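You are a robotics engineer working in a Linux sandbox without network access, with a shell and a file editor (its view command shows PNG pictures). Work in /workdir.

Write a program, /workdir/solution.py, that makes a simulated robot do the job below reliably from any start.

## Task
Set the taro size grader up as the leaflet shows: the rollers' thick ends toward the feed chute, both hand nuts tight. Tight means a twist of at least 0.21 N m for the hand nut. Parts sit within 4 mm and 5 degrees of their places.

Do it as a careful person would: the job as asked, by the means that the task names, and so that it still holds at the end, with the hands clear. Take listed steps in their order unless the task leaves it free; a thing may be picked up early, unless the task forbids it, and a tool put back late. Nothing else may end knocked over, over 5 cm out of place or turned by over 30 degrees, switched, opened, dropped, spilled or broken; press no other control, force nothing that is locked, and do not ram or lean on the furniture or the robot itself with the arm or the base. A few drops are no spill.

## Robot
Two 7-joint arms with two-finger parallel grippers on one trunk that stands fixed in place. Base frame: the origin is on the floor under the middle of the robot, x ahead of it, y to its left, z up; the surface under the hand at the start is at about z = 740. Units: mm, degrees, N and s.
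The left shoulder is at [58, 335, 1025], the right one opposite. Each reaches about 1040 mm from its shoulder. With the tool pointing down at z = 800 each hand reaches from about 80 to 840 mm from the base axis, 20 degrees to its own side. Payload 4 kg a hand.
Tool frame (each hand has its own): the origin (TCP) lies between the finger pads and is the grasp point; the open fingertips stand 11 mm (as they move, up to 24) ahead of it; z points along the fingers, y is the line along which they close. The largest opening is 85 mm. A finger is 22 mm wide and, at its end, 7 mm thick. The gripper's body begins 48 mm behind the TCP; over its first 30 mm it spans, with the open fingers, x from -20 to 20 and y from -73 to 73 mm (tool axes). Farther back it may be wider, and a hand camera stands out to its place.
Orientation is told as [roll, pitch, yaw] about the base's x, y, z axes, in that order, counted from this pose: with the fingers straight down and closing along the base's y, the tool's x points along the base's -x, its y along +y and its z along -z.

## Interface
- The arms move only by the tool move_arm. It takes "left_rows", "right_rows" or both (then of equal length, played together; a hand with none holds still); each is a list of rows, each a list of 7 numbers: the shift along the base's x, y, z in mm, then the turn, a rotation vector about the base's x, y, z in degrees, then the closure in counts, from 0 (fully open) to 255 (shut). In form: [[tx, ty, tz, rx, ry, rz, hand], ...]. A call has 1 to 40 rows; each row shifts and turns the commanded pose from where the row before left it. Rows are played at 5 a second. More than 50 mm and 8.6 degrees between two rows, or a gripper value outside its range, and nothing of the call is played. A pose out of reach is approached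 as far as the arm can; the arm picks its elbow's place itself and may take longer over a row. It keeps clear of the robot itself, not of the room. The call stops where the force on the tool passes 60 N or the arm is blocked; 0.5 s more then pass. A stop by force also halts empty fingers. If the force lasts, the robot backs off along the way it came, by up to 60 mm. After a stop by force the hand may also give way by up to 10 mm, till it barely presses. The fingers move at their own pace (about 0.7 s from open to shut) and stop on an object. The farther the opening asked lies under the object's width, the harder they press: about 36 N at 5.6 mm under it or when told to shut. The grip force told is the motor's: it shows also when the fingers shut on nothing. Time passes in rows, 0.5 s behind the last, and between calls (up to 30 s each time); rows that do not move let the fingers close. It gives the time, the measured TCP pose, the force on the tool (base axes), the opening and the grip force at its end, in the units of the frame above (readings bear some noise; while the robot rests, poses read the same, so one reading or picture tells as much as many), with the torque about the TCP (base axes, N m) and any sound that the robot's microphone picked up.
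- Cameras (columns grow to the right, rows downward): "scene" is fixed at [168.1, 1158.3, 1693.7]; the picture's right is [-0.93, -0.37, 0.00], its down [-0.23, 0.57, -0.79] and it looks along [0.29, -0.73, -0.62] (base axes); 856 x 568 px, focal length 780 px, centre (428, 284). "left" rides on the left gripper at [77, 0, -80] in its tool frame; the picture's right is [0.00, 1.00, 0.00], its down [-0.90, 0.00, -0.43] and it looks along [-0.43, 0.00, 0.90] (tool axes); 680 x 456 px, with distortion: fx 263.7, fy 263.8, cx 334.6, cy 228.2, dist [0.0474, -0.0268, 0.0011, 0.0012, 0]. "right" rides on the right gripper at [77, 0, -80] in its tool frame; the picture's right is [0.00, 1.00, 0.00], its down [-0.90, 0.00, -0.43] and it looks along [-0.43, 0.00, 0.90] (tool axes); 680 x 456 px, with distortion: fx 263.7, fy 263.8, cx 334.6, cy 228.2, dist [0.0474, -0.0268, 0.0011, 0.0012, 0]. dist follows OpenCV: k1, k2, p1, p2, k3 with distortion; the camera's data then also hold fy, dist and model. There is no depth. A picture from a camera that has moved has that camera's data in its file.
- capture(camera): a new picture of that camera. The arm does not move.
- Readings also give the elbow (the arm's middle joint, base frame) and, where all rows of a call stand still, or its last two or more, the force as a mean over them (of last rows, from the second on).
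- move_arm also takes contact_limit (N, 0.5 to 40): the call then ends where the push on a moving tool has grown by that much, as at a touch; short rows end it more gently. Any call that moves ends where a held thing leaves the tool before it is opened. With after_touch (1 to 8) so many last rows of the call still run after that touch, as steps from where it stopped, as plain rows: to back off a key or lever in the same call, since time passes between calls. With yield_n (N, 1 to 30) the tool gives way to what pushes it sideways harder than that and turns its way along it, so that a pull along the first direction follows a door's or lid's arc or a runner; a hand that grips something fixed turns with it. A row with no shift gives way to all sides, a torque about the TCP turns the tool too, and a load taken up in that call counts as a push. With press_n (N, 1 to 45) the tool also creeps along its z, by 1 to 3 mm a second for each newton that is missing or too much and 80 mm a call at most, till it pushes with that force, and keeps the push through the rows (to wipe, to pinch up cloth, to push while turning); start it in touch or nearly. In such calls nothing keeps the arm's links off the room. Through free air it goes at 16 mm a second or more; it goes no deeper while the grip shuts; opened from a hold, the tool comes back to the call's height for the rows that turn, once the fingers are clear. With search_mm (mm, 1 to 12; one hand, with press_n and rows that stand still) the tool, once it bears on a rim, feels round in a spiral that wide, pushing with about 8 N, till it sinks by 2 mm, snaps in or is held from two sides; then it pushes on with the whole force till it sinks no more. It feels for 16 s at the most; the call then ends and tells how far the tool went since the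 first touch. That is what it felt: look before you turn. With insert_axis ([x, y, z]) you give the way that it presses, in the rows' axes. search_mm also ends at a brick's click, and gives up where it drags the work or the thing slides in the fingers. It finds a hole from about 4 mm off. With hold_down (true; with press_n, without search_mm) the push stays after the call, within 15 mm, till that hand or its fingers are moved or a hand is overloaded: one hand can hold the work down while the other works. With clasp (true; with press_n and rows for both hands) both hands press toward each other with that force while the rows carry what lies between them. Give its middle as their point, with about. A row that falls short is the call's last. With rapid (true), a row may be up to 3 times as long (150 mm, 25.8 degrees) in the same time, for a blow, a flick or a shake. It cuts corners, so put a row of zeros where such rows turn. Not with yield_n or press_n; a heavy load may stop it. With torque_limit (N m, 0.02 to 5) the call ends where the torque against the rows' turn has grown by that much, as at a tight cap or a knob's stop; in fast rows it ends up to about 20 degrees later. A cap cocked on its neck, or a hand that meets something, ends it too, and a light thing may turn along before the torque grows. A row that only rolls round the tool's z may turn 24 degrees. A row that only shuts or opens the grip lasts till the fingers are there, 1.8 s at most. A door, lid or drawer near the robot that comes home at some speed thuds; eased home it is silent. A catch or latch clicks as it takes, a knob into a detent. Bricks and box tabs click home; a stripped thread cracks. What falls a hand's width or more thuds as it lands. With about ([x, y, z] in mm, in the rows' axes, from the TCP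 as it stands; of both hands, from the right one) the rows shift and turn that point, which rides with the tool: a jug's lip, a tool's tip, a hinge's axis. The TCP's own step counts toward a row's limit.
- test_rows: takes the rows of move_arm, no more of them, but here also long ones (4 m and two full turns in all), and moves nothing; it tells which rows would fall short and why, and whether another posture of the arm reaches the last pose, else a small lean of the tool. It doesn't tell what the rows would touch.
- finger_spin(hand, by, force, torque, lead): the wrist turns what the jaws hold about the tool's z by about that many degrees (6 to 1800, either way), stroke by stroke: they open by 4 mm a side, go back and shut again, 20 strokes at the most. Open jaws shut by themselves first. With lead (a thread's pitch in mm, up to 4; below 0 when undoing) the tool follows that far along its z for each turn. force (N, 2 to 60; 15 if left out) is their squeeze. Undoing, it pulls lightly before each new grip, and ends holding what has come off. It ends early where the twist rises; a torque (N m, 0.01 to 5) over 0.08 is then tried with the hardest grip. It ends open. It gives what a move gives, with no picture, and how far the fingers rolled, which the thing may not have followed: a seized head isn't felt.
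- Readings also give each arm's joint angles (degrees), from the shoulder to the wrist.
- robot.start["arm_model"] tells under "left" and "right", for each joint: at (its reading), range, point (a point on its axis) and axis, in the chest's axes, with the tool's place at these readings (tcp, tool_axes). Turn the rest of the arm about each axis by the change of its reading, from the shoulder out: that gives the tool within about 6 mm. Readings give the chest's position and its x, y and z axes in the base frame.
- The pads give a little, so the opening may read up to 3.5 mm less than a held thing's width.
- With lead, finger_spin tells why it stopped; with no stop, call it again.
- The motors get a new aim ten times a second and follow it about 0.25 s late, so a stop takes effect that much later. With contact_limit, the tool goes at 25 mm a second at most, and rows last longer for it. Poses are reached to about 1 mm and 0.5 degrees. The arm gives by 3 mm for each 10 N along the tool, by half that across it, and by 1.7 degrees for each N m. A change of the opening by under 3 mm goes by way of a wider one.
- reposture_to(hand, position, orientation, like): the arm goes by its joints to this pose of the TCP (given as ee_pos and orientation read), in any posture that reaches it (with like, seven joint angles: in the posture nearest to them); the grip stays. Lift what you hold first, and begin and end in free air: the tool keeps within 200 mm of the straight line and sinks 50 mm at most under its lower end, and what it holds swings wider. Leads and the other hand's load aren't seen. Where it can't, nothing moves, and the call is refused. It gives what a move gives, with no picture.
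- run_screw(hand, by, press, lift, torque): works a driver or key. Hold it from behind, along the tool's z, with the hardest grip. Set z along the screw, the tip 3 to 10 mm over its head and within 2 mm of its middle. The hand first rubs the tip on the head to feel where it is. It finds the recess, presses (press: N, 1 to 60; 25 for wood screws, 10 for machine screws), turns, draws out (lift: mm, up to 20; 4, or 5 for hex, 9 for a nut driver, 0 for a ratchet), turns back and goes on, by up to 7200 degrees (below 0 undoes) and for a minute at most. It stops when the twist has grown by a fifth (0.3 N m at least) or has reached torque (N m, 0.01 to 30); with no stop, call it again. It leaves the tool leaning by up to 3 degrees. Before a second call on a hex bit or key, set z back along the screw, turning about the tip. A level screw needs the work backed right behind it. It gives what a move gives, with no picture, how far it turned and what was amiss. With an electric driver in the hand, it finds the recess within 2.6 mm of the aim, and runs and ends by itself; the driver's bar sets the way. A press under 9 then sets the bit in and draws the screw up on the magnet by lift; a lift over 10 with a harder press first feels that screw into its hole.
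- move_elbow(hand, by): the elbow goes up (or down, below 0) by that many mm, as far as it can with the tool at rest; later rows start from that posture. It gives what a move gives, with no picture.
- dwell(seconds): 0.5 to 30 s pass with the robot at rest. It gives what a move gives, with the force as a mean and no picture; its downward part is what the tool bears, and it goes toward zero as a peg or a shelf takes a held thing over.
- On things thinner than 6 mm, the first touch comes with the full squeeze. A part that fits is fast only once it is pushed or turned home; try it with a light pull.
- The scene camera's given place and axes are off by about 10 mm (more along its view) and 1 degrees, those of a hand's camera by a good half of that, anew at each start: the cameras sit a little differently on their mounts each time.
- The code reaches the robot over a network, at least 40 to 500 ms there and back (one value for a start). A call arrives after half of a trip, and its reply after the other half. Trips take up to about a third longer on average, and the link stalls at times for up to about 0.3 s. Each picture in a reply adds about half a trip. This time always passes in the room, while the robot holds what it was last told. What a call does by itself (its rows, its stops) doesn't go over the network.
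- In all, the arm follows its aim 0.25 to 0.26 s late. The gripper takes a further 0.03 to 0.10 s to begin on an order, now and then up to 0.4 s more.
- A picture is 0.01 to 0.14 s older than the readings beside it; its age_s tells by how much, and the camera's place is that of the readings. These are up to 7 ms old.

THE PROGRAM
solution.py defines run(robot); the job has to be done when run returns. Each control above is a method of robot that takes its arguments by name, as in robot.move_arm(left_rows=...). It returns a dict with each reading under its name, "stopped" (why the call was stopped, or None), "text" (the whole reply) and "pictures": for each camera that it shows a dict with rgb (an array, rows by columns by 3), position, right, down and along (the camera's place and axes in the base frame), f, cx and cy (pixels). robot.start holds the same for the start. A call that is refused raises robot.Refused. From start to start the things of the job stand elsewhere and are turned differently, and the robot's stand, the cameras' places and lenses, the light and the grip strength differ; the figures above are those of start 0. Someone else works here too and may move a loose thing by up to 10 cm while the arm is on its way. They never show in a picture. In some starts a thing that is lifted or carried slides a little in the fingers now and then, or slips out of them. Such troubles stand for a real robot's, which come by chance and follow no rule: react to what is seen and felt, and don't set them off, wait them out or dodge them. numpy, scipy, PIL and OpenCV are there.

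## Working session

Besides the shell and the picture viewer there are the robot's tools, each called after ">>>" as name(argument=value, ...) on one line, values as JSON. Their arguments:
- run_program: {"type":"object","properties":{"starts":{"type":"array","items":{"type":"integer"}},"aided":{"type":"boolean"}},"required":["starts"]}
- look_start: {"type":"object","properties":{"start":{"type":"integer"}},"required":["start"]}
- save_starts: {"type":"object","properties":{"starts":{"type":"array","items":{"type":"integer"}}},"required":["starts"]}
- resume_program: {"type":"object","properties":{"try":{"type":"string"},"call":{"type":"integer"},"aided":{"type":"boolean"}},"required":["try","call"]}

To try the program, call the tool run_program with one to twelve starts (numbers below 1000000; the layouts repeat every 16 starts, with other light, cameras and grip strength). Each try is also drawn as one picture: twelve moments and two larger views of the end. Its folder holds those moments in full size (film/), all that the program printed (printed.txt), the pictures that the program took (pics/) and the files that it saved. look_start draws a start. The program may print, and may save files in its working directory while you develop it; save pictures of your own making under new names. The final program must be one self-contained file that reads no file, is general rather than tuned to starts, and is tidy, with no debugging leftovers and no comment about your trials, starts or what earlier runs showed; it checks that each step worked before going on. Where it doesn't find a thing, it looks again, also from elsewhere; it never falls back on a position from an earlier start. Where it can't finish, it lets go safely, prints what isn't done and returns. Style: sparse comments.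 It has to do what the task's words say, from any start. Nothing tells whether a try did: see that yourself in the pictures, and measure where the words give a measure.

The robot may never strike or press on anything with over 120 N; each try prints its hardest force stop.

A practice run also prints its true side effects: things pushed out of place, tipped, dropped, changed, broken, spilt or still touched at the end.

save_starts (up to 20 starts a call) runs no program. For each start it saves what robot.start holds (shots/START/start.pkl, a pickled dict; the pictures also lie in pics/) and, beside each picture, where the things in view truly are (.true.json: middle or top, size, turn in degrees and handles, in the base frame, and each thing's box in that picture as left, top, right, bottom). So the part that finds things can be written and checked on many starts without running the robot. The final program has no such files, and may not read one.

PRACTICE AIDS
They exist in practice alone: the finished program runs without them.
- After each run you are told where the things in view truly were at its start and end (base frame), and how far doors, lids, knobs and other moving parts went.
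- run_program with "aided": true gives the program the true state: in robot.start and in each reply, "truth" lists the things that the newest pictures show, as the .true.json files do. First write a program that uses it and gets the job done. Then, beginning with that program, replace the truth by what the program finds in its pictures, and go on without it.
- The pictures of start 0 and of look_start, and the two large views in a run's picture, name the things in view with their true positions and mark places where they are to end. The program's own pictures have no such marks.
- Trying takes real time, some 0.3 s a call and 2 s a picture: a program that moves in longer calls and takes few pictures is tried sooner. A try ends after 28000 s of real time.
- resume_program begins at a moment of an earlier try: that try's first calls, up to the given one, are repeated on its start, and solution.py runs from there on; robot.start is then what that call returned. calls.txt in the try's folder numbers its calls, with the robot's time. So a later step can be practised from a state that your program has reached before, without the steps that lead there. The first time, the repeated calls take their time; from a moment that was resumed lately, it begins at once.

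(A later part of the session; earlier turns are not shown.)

View /tmp/a.png

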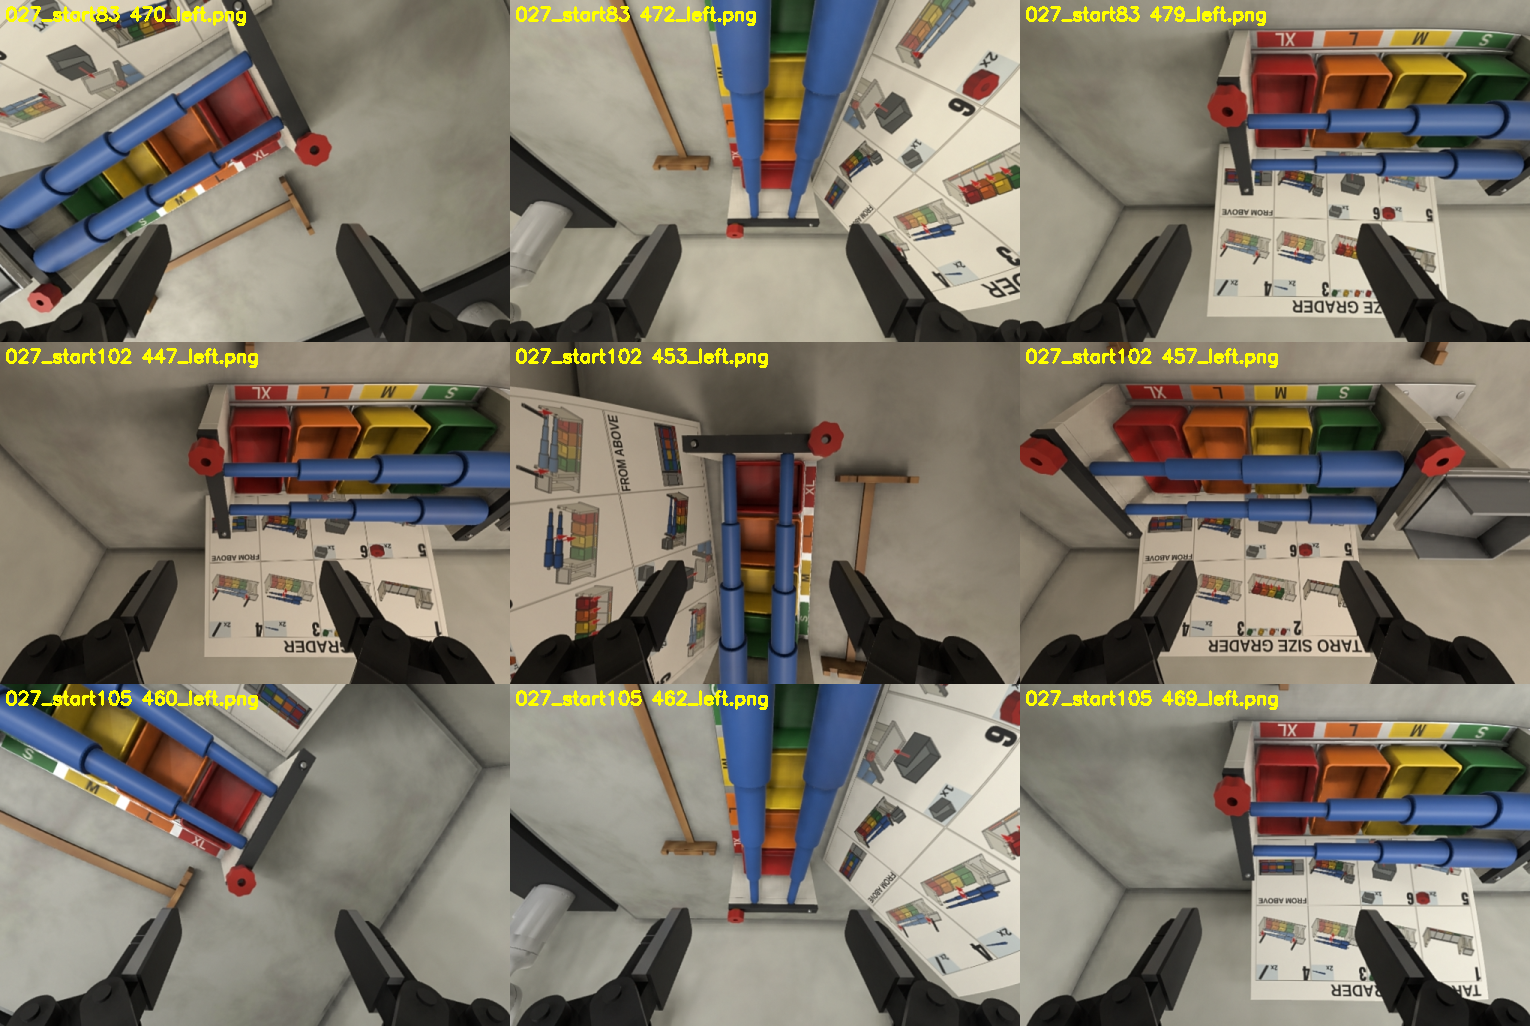

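View /workdir/runs/027_start83/film.png

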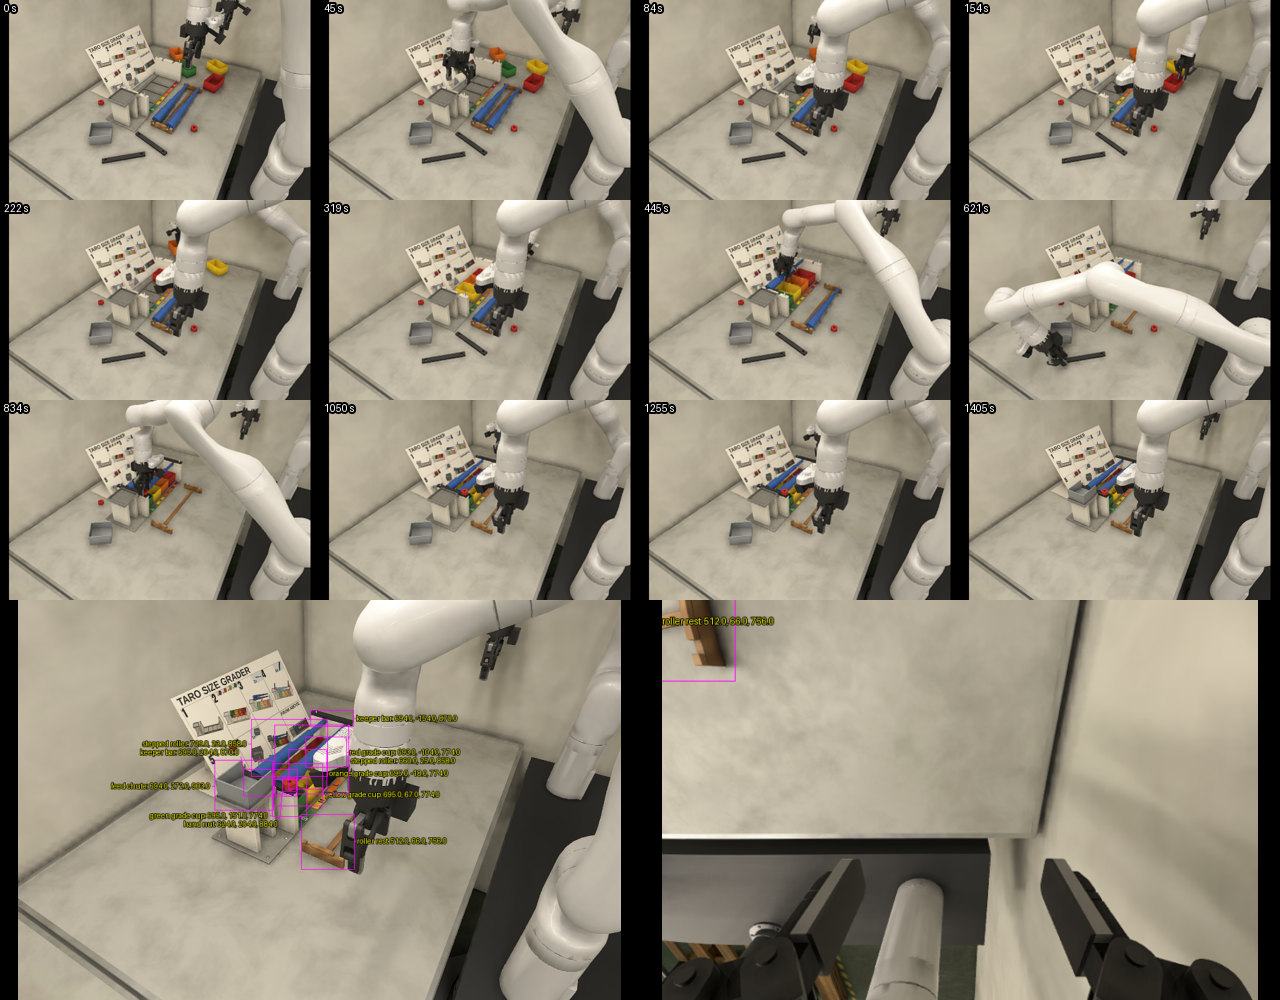

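```bash
cd /workdir && python3 - <<'E'
import glob,json,numpy as np
out=[]
for f in sorted(glob.glob('runs/027_start95/pics/*.json')):
    if 'scene' in f or 'true' in f: continue
    j=json.load(open(f)); out.append('%s(%d,%d,%d)'%(f.split('/')[-1][:5],*j['position']))
print(' '.join(out[18:]))
E
cat dev/dropnut.py
```

```text
064_r(596,-329,919) 073_r(772,-162,1040) 075_r(775,-162,1047) 084_r(775,-162,934) 089_r(633,-96,914) 092_r(629,-482,920) 102_r(634,-40,952) 104_r(636,-39,963) 117_r(636,-37,937) 123_r(694,-200,941) 126_r(643,-521,919) 136_r(635,45,949) 151_r(638,45,951) 162_r(635,44,951) 174_r(638,45,967) 179_r(464,-13,946) 181_r(463,-13,951) 189_r(462,-14,927) 191_r(460,-127,920) 201_r(633,-108,952) 215_r(637,-108,926) 220_r(791,-44,953) 223_r(626,-419,895) 231_r(637,-46,1017) 243_r(636,-56,900) 247_r(705,68,959) 249_r(680,-210,1094) 253_r(540,31,1044) 255_r(659,123,1099) 258_r(538,78,906) 267_r(705,49,996) 285_r(694,51,990) 288_r(740,-68,1089) 291_r(467,77,905) 301_r(645,50,999) 311_r(642,50,993) 313_r(666,-64,1089) 315_r(680,-210,1095) 318_r(540,30,1044) 320_r(660,124,1099) 325_l(476,393,910) 333_l(701,103,1010) 349_l(700,106,1014) 351_l(693,228,1014) 357_r(504,218,909) 365_r(699,-252,1011) 379_r(703,-253,1013) 383_r(632,-362,1014) 385_r(673,-309,1076) 387_r(681,-48,1094) 395_r(521,124,1044) 400_l(482,239,911) 410_l(701,103,1012) 431_l(693,79,1029) 433_l(681,202,1005) 438_r(380,108,913) 451_r(698,-252,1012) 470_r(694,-286,1030) 474_r(625,-173,1028) 476_r(677,-207,1095) 480_r(541,32,1044) 484_r(777,93,1094) 487_l(856,238,938) 497_l(618,285,962) 504_l(611,299,938) 507_l(714,346,919) 517_l(653,100,1040) 526_l(653,101,1056) 529_l(787,182,1081) 531_l(669,-205,1104) 533_l(674,109,1044) 537_l(543,50,1044) 539_l(652,-204,1101) 542_l(521,-44,1043) 544_l(673,116,1092)
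class TestJob(Job):
    """Practice only: lets the nuts fall, tilted and from some height, to try the recovery."""
    def __init__(s, robot):
        super().__init__(robot); s.count = {}; s.dice = np.random.default_rng(int(abs(robot.start['left_ee_pos'][0]) * 10))
    def travel(s, arm, goal, opening=None):
        part = s.held
        if part and part.kind is NUT and arm is s.busy and id(part) not in s.count:
            s.count[id(part)] = 1
            poses = s.hand(arm).route(goal); k = int(s.dice.integers(1, max(2, len(poses) - 2)))
            check(arm.travel(poses[:k], None, 45))
            arm.play([arm.within_reach(moved(arm.aim, Z * s.dice.uniform(20, 70)) @ turn(Y, s.dice.choice([-1, 1]) * 28))])
            arm.play([], opening=s.grasp.width + 25, rest=2); arm.play([], opening=0, rest=3)
            trace('DROP', part.kind.name, k, len(poses), fmt(arm.pose))
            s.robot.capture(camera='scene')
            trace('   truth', [(t['centre'], t['yaw'], t['tilt']) for t in s.robot.last.get('truth', []) if 'nut' in t['name']])
            raise Setback('let fall')
        return super().travel(arm, goal, opening)
    def look_round(s, part):
        super().look_round(part)
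        trace('FOUND', part.kind.name, None if part.pose is None else (part.centre(), part.pose[2, :3], part.lies_flat()))
def run(robot):
    try:
        print(TestJob(Recorder(robot)).work())
    except Exception:
        trace(traceback.format_exc()); print(traceback.format_exc()[-300:])
```

View /workdir/runs/027_start95/film.png

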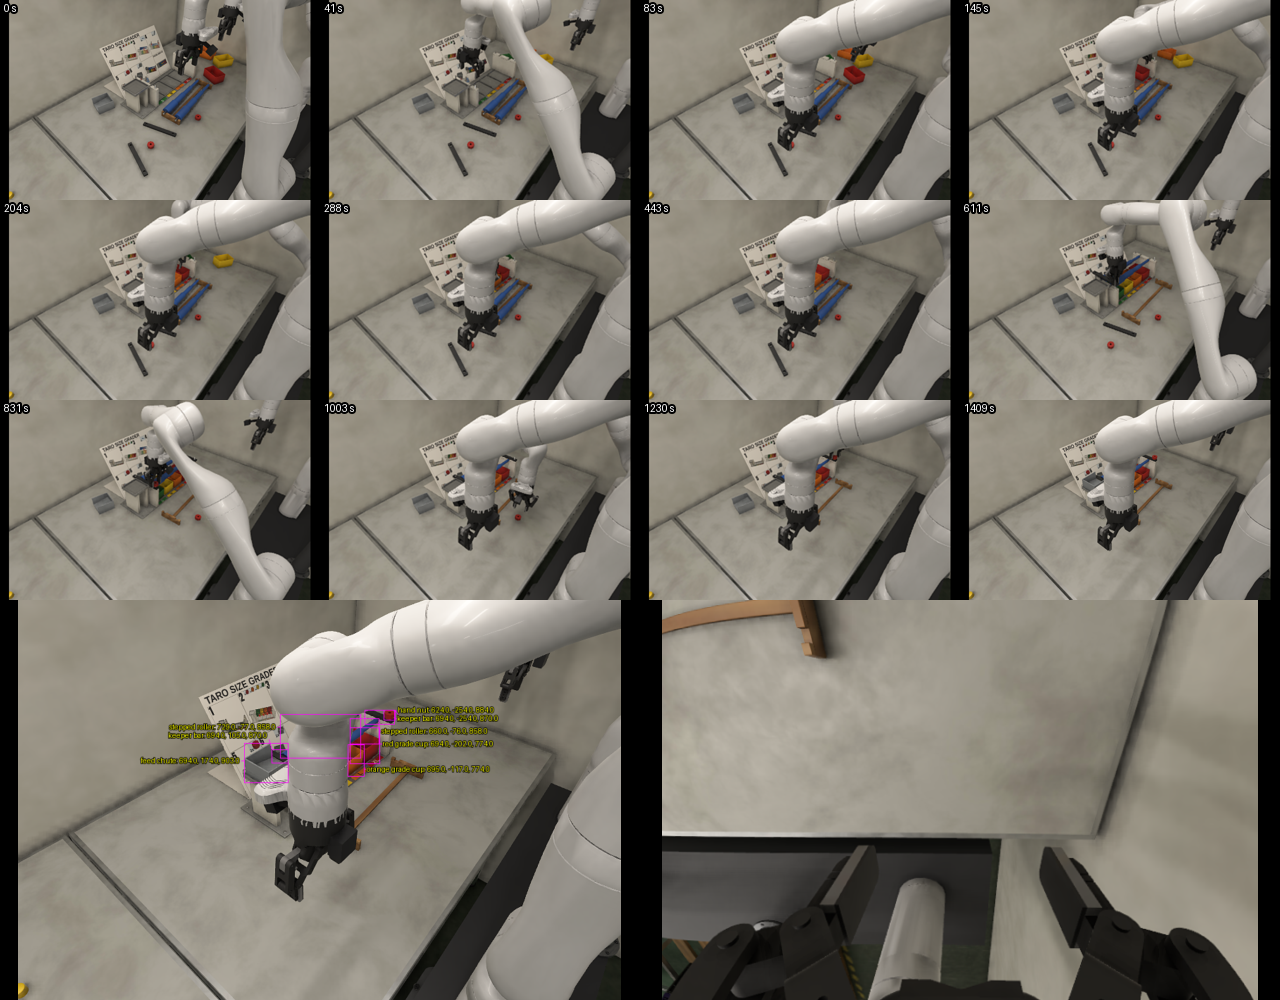

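```bash
cd /workdir; cmp solution.py /tmp/final_027.py && echo same; ls; ls src dev; wc -l src/*.py; cat dev/build.sh; cat dev/dropnut.py; cat dev/run1.py; cat dev/final.py
```

```text
same
__pycache__
dev
pics
runs
shots
solution.py
src
start0
tools_list.py
dev:
ba.py
base.py
bh.sh
bheld.py
build.sh
ctx.sh
drop.py
dropcups.py
dropnut.py
ed.py
elb.py
final.py
held.py
j.py
jstat.py
last.py
lib.py
meas.py
mkheld.py
mkscenes.py
mont.py
near.py
panel.py
pmeas.py
rec.py
run1.py
t.sh
tfall.py
tjob.py
tm2.py
tm3.py
tm4.py
tmeas.py
tmove.py
tn0.py
tn1.py
tn2.py
tn3.py
tn4.py
tn5.py
tnut.py
tplan.py
tr.sh
tre.py
tup.py
twall.py
v.py
x1.py
x2.py
x3.py
xun.py

src:
a_geometry.py
b_models.py
c_vision.py
d_search.py
e_arm.py
f_parts.py
g_scene.py
h_plan.py
i_job.py
y_run.py
   196 src/a_geometry.py
   115 src/b_models.py
   257 src/c_vision.py
   201 src/d_search.py
   207 src/e_arm.py
   157 src/f_parts.py
   232 src/g_scene.py
   312 src/h_plan.py
   409 src/i_job.py
     5 src/y_run.py
  2091 total
#!/bin/bash
# usage: build.sh [extra files...]  -> solution.py
cd /workdir; cat src/[a-y]_*.py "$@" > solution.py; python3 -m py_compile solution.py && wc -l solution.py
class TestJob(Job):
    """Practice only: lets the nuts fall, tilted and from some height, to try the recovery."""
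    def __init__(s, robot):
        super().__init__(robot); s.count = {}; s.dice = np.random.default_rng(int(abs(robot.start['left_ee_pos'][0]) * 10))
    def travel(s, arm, goal, opening=None):
        part = s.held
        if part and part.kind is NUT and arm is s.busy and id(part) not in s.count:
            s.count[id(part)] = 1
            poses = s.hand(arm).route(goal); k = int(s.dice.integers(1, max(2, len(poses) - 2)))
            check(arm.travel(poses[:k], None, 45))
            arm.play([arm.within_reach(moved(arm.aim, Z * s.dice.uniform(20, 70)) @ turn(Y, s.dice.choice([-1, 1]) * 28))])
            arm.play([], opening=s.grasp.width + 25, rest=2); arm.play([], opening=0, rest=3)
            trace('DROP', part.kind.name, k, len(poses), fmt(arm.pose))
            s.robot.capture(camera='scene')
            trace('   truth', [(t['centre'], t['yaw'], t['tilt']) for t in s.robot.last.get('truth', []) if 'nut' in t['name']])
            raise Setback('let fall')
        return super().travel(arm, goal, opening)
    def look_round(s, part):
        super().look_round(part)
        trace('FOUND', part.kind.name, None if part.pose is None else (part.centre(), part.pose[2, :3], part.lies_flat()))
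def run(robot):
    try:
        print(TestJob(Recorder(robot)).work())
    except Exception:
        trace(traceback.format_exc()); print(traceback.format_exc()[-300:])
def run(robot):
    try:
        print(Job(Recorder(robot)).work())
    except Exception:
        trace(traceback.format_exc()); print(traceback.format_exc()[-300:])
import glob,re,sys
s=''.join(open(f).read() for f in sorted(glob.glob('/workdir/src/[a-y]_*.py')))
s=re.sub(r'(?m)^ *(if best is not fast: )?trace\(.*\n','',s)
s=s.replace("            self.robot.capture(camera='scene')\n",'').replace('[FIRST_STEP:]','')
assert 'trace' not in s and 'fmt(' not in s and 'robot.last' not in s
open(sys.argv[1] if len(sys.argv)>1 else '/workdir/solution.py','w').write(s)
compile(s,'s','exec'); print(len(s.split('\n')),'lines')
```

```bash
cd /workdir; cat src/i_job.py src/y_run.py
```

```text
# ---------------------------------------------------------------- the job

TIGHT, PITCH = 0.38, 1.25
MOST_SETBACKS, MOST_DEAD_ENDS = 12, 3


def check(stopped):
    if stopped:
        raise Setback(stopped)


class Job:
    def __init__(self, robot):
        self.robot = robot
        self.arms = [Arm(robot, hand) for hand in HANDS]
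        for arm, other in zip(self.arms, self.arms[::-1]):
            arm.neighbour = other.body()
        self.scene, self.busy = None, self.arms[0]
        self.held = self.grasp = None
        self.dead_ends = 0

    # moving and looking

    def planner(self, part, obstacles=None):
        return Planner(self.scene, self.arms, part, obstacles)

    def hand(self, arm, opening=None):
        load = (self.held.model, inv(self.grasp.tool)) if self.held and arm is self.busy else None
        return Hand(arm, self.scene.obstacles(self.held), arm.opening, opening or arm.opening, load=load)

    def go(self, arm, goal, opening=None):
        """Moves one hand, once the other is out of the way."""
        if goal is None:
            raise Setback("there is no room for the hand")
        if arm is not self.busy:
            self.travel(self.busy, self.busy.parking)
        self.busy = arm
        self.travel(arm, goal, opening)

    def travel(self, arm, goal, opening=None):
        poses = self.hand(arm, opening).route(goal) if self.scene else arm.sweep(arm.aim, goal)
        stopped = arm.travel(poses, opening, most_turn=45 if arm.side < 0 else 100)
        if stopped == FELL_SHORT:
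            arm.unreached.append(goal)
        check(stopped)

    def withdraw(self, direction, least=30, cramped=False):
        """Moves the hand carefully out into the open."""
        arm = self.busy
        out = self.hand(arm).way_out(arm.aim, direction, least)
        out = arm.within_reach(moved(arm.aim, direction * least)) if out is None else out
        poses = glide(arm.aim, out, step=12, turn_step=3)
        felt = len(poses) if cramped else 1
        check(arm.play(poses[:felt], rest=0, contact_limit=15) or arm.play(poses[felt:]))

    def look_from(self, arm, pose):
        self.go(arm, arm.within_reach(pose), 85)
        return arm.look()

    def look_at(self, arm, centre, distance, earlier):
        """Adds a view of a point to the earlier ones, if the hand can get to see it."""
        pose = viewpoint(arm, self.scene, centre, distance, earlier[-5:])
        return earlier if pose is None else earlier + [self.look_from(arm, pose)]

    def survey(self, shift):
        """Finds the grader, corrects both cameras' mounts on it, and finds all else."""
        views, close, self.scene = [], [], None
        for arm in self.arms[::-1]:
            arm.mount[:] = 0
            self.travel(arm, moved(arm.aim, Z * max(arm.parking[2, 3] - arm.aim[2, 3], 0)))
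            self.travel(arm, arm.parking)
            if arm.flipped:
                arm.unwind()
        for arm in self.arms:
            views.append(self.look_from(arm, pointing((400, arm.side * 350, 1040), 180, (0, -10))))
            for x, y, z in ((680, 330, 1060), (540, 60, 1080)):
                close.append(self.look_from(arm, pointing((x - shift, arm.side * (y - shift), z), 180, (0, -25))))
            grader = find_grader(close[-2:]) if arm is self.arms[0] else grader
            if grader is None:
                raise Setback("the grader is not to be seen")
            for y, yaw, lean in ((-40, 90, 12), (120, 0, 5), (200, -90, 8), (330, 0, 0)):
                over = pointing((-50, arm.side * y, 225), 180 + arm.side * yaw, (0, -lean))
                close.append(self.look_from(arm, grader @ over))
            views.append(self.look_from(arm, pointing((380, arm.side * 60, 1030), 180, (0, -10))))
        grader = fit(GRADER, grader, close, reaches=(10, 10, 6, 4, 2.5), calibrate=True).pose
        own = {arm.hand: fit(GRADER, grader, [view for view in close if view.mount is arm.mount],
                             reaches=(2.5, 2, 2), calibrate=True) for arm in self.arms}
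        scene = Scene({hand: found.pose for hand, found in own.items()})
        trace('grader', untwist(scene.grader), [a.mount for a in self.arms], [(untwist(f.pose), f.match) for f in own.values()])
        if min(found.match for found in own.values()) < 0.5 or not scene.find_surroundings(views + close):
            raise Setback("the grader and its leaflet are not seen clearly")
        scene.search(views + close)
        self.scene = scene

    def look_round(self, part):
        """Looks for a part from several sides of where it last was, then all over the bench for a good likeness."""
        scene, last = self.scene, part.centre()
        corner, size = scene.limits[0], scene.limits[1] - scene.limits[0]
        bench = carry(scene.grader, level(corner + size * np.mgrid[0.2:0.6:2j, 0.13:0.87:4j].reshape(2, -1).T, 0))
        views, best = [], Rating(0, None)
        for spot in [last, last] + sorted(bench, key=lambda point: norm(point - last)):
            arm = min(self.arms, key=lambda a: norm(a.shoulder - spot) - 100 * (a is self.busy))
            part.pose = best.pose
            for _ in range(3):
                views = self.look_at(arm, np.r_[spot[:2], TABLE + 30], 210, views)
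            part.pose = None
            scene.search(views[-6:], spot)
            best = better(best, Rating(part.score, part.pose))
            if best.score > GOOD:
                break
        part.pose, part.sought = best.pose, best.pose is None

    def look_closely(self, part):
        """Checks from two sides that a fitted part sits in its place."""
        arm, centre = self.busy, part.centre()
        views = [arm.look()] if norm(arm.pose[:3, 3] - centre) < 100 + part.model.radius else []
        for _ in range(2 - len(views)):
            views = self.look_at(arm, centre, 70 + 0.4 * part.model.radius, views)
        part.fitted = self.scene.verify(part, views)

    def inspect(self, parts):
        """Looks the fitted parts over from above, and closely at any that seem out of place."""
        views = []
        for y in (-140, 30, 200):
            views = self.look_at(self.busy, carry(self.scene.grader, np.array([-20, y, 100])), 170, views)
        for part in parts:
            seen = self.scene.rate(part, part.pose, views, SEATED, FINE)
            if seen.score < 0.4 or part.shift_to(seen.pose) > 3.5:
                self.look_closely(part)
        return all(part.fitted for part in parts)

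    # handling a part

    def grip(self, part, move):
        arm, grasp, part.pose = move.arm, move.grasp, move.source
        tool = part.pose @ grasp.taking
        self.go(arm, Hand(arm, self.scene.obstacles(), grasp.opening).way_out(tool, -tool[:3, 2], 45), grasp.opening)
        if not self.scene.confirm(part, arm.look()):
            raise Surprise("things are not where they were")
        tool = part.pose @ grasp.taking
        near = tool @ at(z=-32)
        check(arm.feel(near) or arm.settle(near, 1.5 * part.kind.play))
        stopped = arm.feel(tool, step=3)
        trace('at grasp', untwist(inv(tool) @ arm.pose))
        if stopped and norm((arm.pose - tool)[:3, 3]) > 3:
            part.lose()
            raise Setback(stopped)
        arm.settle(tool, 1.5 * part.kind.play)
        miss = untwist(inv(tool) @ arm.pose)
        arm.play([], opening=0, rest=3)
        trace('closed', arm.opening, arm.force, miss)
        if not arm.holds(grasp.width):
            part.lose()
            arm.play([], opening=grasp.opening, rest=3)
            raise Setback("the fingers did not close on it")
        self.held, self.grasp = part, grasp._replace(tool=grasp.tool @ twist(miss * (1, 0, 1, 0, 1, 0)))
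        part.fitted = False

    def check_grip(self):
        if not self.busy.holds(self.grasp.width):
            raise Setback("it has left the fingers")

    def check_hold(self, view):
        """Measures how the part sits in the fingers. Gives how far it has slid; None if that is not to be seen."""
        arm, part = self.busy, self.held
        part.pose = arm.pose @ inv(self.grasp.tool)
        pose = self.scene.in_hand(part, view, arm.pose @ at(z=fingertip(self.grasp.width) - 10))
        if pose is None:
            return None
        slid, part.pose, self.grasp = part.shift_to(pose), pose, self.grasp._replace(tool=inv(pose) @ arm.pose)
        return slid

    def hover(self, target):
        """Carries the part to above its target. Gives a view of it there; None if it does not show the part."""
        arm = self.busy
        for _ in range(3):
            if not self.planner(self.held).can_put(arm, self.grasp, target):
                raise Setback("it has slid too far in the fingers")
            self.go(arm, self.hand(arm).way_out(target @ self.grasp.tool, Z))
            self.check_grip()
            view = arm.look()
            slid = self.check_hold(view)
            if slid is None or slid < 5:
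                break
        return None if slid is None else view

    def set_down(self, target):
        arm, part = self.busy, self.held
        self.hover(target)
        tool = target @ self.grasp.tool
        if not arm.feel(moved(tool, 5 * Z), limit=4):
            check(arm.press(2.5, tool[2, 3]))
        self.check_grip()
        self.let_go(target)
        if part.lies_flat():
            self.scene.confirm(part, arm.look())
        else:
            part.lose()

    def seat(self):
        """Lowers the held part into its place, and lets it feel its way in where it catches."""
        arm, part = self.busy, self.held
        depth = 9.5 if part.kind is NUT else 2.5
        for _ in range(3):
            view = self.hover(part.goal)
            if view is None:
                raise Setback("it is not in the fingers as it was")
            target = self.scene.seat(part, arm.hand, view)
            tool = target @ self.grasp.tool
            over, floor = moved(tool, Z * (part.kind.entry + 3)), tool[2, 3]
            if over[2, 3] < arm.aim[2, 3] - 30:
                check(arm.settle(moved(tool, Z * (arm.aim[2, 3] - floor)), 1.2))
            check(arm.feel(over) or arm.settle(over, part.kind.play, 1.2 * part.model.radius))
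            trace('over', (arm.pose - over)[:3, 3], untwist(inv(over) @ arm.pose)[3:], arm.force)
            check(arm.press(2.5, floor))
            trace('down', (arm.pose - tool)[:3, 3], untwist(inv(tool) @ arm.pose)[3:], arm.force, self.robot.last[arm.hand + '_torque'])
            if arm.pose[2, 3] > floor + depth:
                if part.kind in (BAR, NUT) and arm.pose[2, 3] > floor + part.kind.entry - 6:
                    arm.play([], rest=3, press_n=6, search_mm=5, insert_axis=[0, 0, -1])
                    check(arm.press(2.5, floor))
                else:
                    check(arm.press(3, floor, yield_n=1))
                trace('yielded', (arm.pose - tool)[:3, 3], untwist(inv(tool) @ arm.pose)[3:], arm.force, self.robot.last[arm.hand + '_torque'])
            self.check_grip()
            if arm.pose[2, 3] < floor + depth:
                return target
            self.withdraw(Z, 10)
        raise Setback("it does not go in")

    def tighten(self, target):
        """Spins the nut down until the twist is reached, and tries that twist once more."""
        arm, part, axis = self.busy, self.held, target[:3, 3]
        part.pose, self.held = target, None
        centred = pointing(np.r_[axis[:2], arm.pose[2, 3]], yaw_and_lean(arm.pose)[0])
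        if norm(untwist(inv(centred) @ arm.pose)) > 2.5:
            arm.play([], opening=42, rest=3)
            check(arm.feel(centred) or arm.settle(centred, 0.8))
        reached = 0
        for _ in range(7):
            reply = arm.read(self.robot.finger_spin(hand=arm.hand, by=90 if reached else 720, torque=TIGHT, lead=PITCH))
            arm.closure = closure_for(arm.opening)
            trace('spin', (arm.pose - target @ self.grasp.tool)[:3, 3], arm.opening, arm.force, arm.roll)
            if reply["stopped"] and "torque asked" not in reply["stopped"]:
                break
            reached = reached + 1 if reply["stopped"] else 0
            if reached == 2:
                return
        part.lose()
        raise DeadEnd("the nut does not tighten")

    def let_go(self, target=None):
        arm, part, self.held = self.busy, self.held, None
        arm.play([], opening=max(let_go_opening(self.grasp), arm.opening), rest=3)
        trace('opened', arm.opening, arm.force)
        if part:
            part.pose = target
        self.withdraw(-arm.pose[:3, 2], 45)

    def carry_out(self, part, move):
        on_stud = part.kind is NUT and norm((part.pose - part.goal)[:2, 3]) < 4 and part.shift_to(part.goal) < 10
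        way_up, cramped = self.scene.way_up(part), not part.lies_flat()
        self.grip(part, move)
        if not on_stud:
            self.withdraw(way_up, cramped=cramped)
            self.check_grip()
            trace('lifted', move.arm.opening, move.arm.force, self.robot.last[move.arm.hand + '_torque'])
        if move.target is not part.goal and not on_stud:
            return self.set_down(move.target)
        target = self.scene.goal_for(part, move.arm.hand) if on_stud else self.seat()
        if part.kind is NUT:
            self.tighten(target)
        part.fitted = True
        self.let_go(target)
        self.look_closely(part)

    def clear_hands(self):
        """After a setback: sets down what is still held, and gets the hand into the open."""
        arm, part = self.busy, self.held
        if part:
            arm.play([], rest=3)
            part.pose = arm.pose @ inv(self.grasp.tool)
            if not arm.holds(self.grasp.width):
                self.held = None
                part.lose()
                self.withdraw(Z, 60)
        if self.held:
            try:
                self.withdraw(Z, 10)
                self.check_hold(arm.look())
                self.set_down(self.planner(part).put_aside(arm, self.grasp))
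            except Setback:
                if self.held and arm.holds(self.grasp.width):
                    arm.feel(moved(arm.aim, Z * (TABLE - self.hand(arm).bottom(arm.aim))), limit=4)
                    part.pose = arm.pose @ inv(self.grasp.tool)
                    self.let_go(part.pose)
                    part.lose()
                raise
        elif not self.hand(arm).in_the_open(arm.aim):
            self.withdraw(-arm.pose[:3, 2])
        if arm.flipped:
            check(arm.play([arm.within_reach(moved(arm.aim, Z * max(1120 - arm.aim[2, 3], 0)))]))
            arm.unwind()

    # the steps

    def share_out(self, first, second):
        """Gives each of two like parts the seat that it gets to more easily."""
        def effort(part, other):
            return min(self.planner(part).direct()[0], 30) + 100 * (norm((part.pose - other.goal)[:3, 3]) < 40)

        totals = []
        for _ in range(2):
            first.pose, second.pose = second.pose, first.pose
            totals.append(effort(first, second) + effort(second, first))
        if totals[0] < totals[1]:
            first.pose, second.pose = second.pose, first.pose

    def options(self, step):
        """Yields parts, each with a move that brings the step on or with None; the most urgent first."""
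        scene, waiting = self.scene, [part for part in step if not part.fitted]
        known = [part for part in scene.parts if part.pose is not None]
        movable = [part for part in known if not part.fitted or part in step and part.kind is not NUT]

        def aside(parts):
            return ((part, self.planner(part).staged()) for part in parts)

        def shut_in(part):
            after = [(p.model, p.goal if p in step else p.pose) for p in known if p is not part]
            return not self.planner(part, after + scene.fixtures()).takings(1)

        if len(waiting) == len(step):
            yield from aside(part for part in movable if part not in step and shut_in(part))
        if len(waiting) == 2 and waiting[0].kind is waiting[1].kind:
            self.share_out(*waiting)
        fallen = [part for part in waiting if not part.lies_flat()]
        for group in (fallen, [part for part in waiting if part not in fallen]):
            ready = [part for part in group if not scene.in_seat_of(part)]
            yield from ((part, self.planner(part).direct()[1]) for part in ready)
            yield from aside(p for p in group if p in fallen or p in ready and self.planner(p).puttings(1))
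            for part in group:
                yield from aside(self.planner(part).hindrances(movable))

    def next_move(self, step):
        for part, move in self.options(step):
            if move:
                return part, move
        for part in step:
            if not part.fitted:
                part.lose()
                part.finger_room = max(part.finger_room - 0.75, 0.6)
        raise DeadEnd("no grasp reaches it")

    def advance(self, step):
        """Does the next piece of a step. Tells whether the step is done."""
        if all(part.fitted for part in step):
            return self.inspect(step)
        for part in self.scene.missing():
            if part.pose is None and (part in step or not part.sought):
                self.look_round(part)
            if part.pose is None and part in step:
                raise DeadEnd(f"the {part.kind.name} is not to be seen")
        part, move = self.next_move(step)
        trace('PLAN', part.kind.name, move.arm.hand, 'seat' if move.target is part.goal else 'stage', fmt(move.source @ move.grasp.tool), '->', fmt(move.target @ move.grasp.tool), move.grasp.opening)
        record = (move.arm.hand, move.grasp.tool, part.centre())
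        try:
            self.carry_out(part, move)
        except Setback as setback:
            if not isinstance(setback, Surprise):
                part.failed.append(record)
            raise
        return False

    def attempt(self, action, *arguments):
        try:
            return action(*arguments)
        except (Setback, self.robot.Refused, np.linalg.LinAlgError, cv2.error) as setback:
            trace('SETBACK', setback)
            self.robot.capture(camera='scene')
            print("setback:", str(setback).split(";")[0])
            self.dead_ends += isinstance(setback, DeadEnd)
            return False

    def do_step(self, step):
        self.dead_ends = 0
        for _ in range(3 * len(step) + MOST_SETBACKS):
            if self.attempt(lambda: self.clear_hands() or self.advance(step)):
                return True
            if self.dead_ends > MOST_DEAD_ENDS:
                break
        return False

    def park(self):
        self.clear_hands()
        self.travel(self.busy, self.busy.parking)
        return True

    def work(self):
        """Gives what is left undone."""
        for shift in (0, 50, -40):
            if self.scene is None:
                self.attempt(self.survey, shift)
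        if self.scene is None:
            return ["everything, since the grader was not found"]
        if all(self.do_step(step) for step in self.scene.steps[FIRST_STEP:]):
            self.attempt(self.inspect, self.scene.parts)
        any(self.attempt(self.park) for _ in range(4))
        return [part.kind.name for part in self.scene.parts if not part.fitted]


def run(robot):
    undone = Job(robot).work()
    print("Not done: " + ", ".join(undone) if undone else "The grader is set up.")
```

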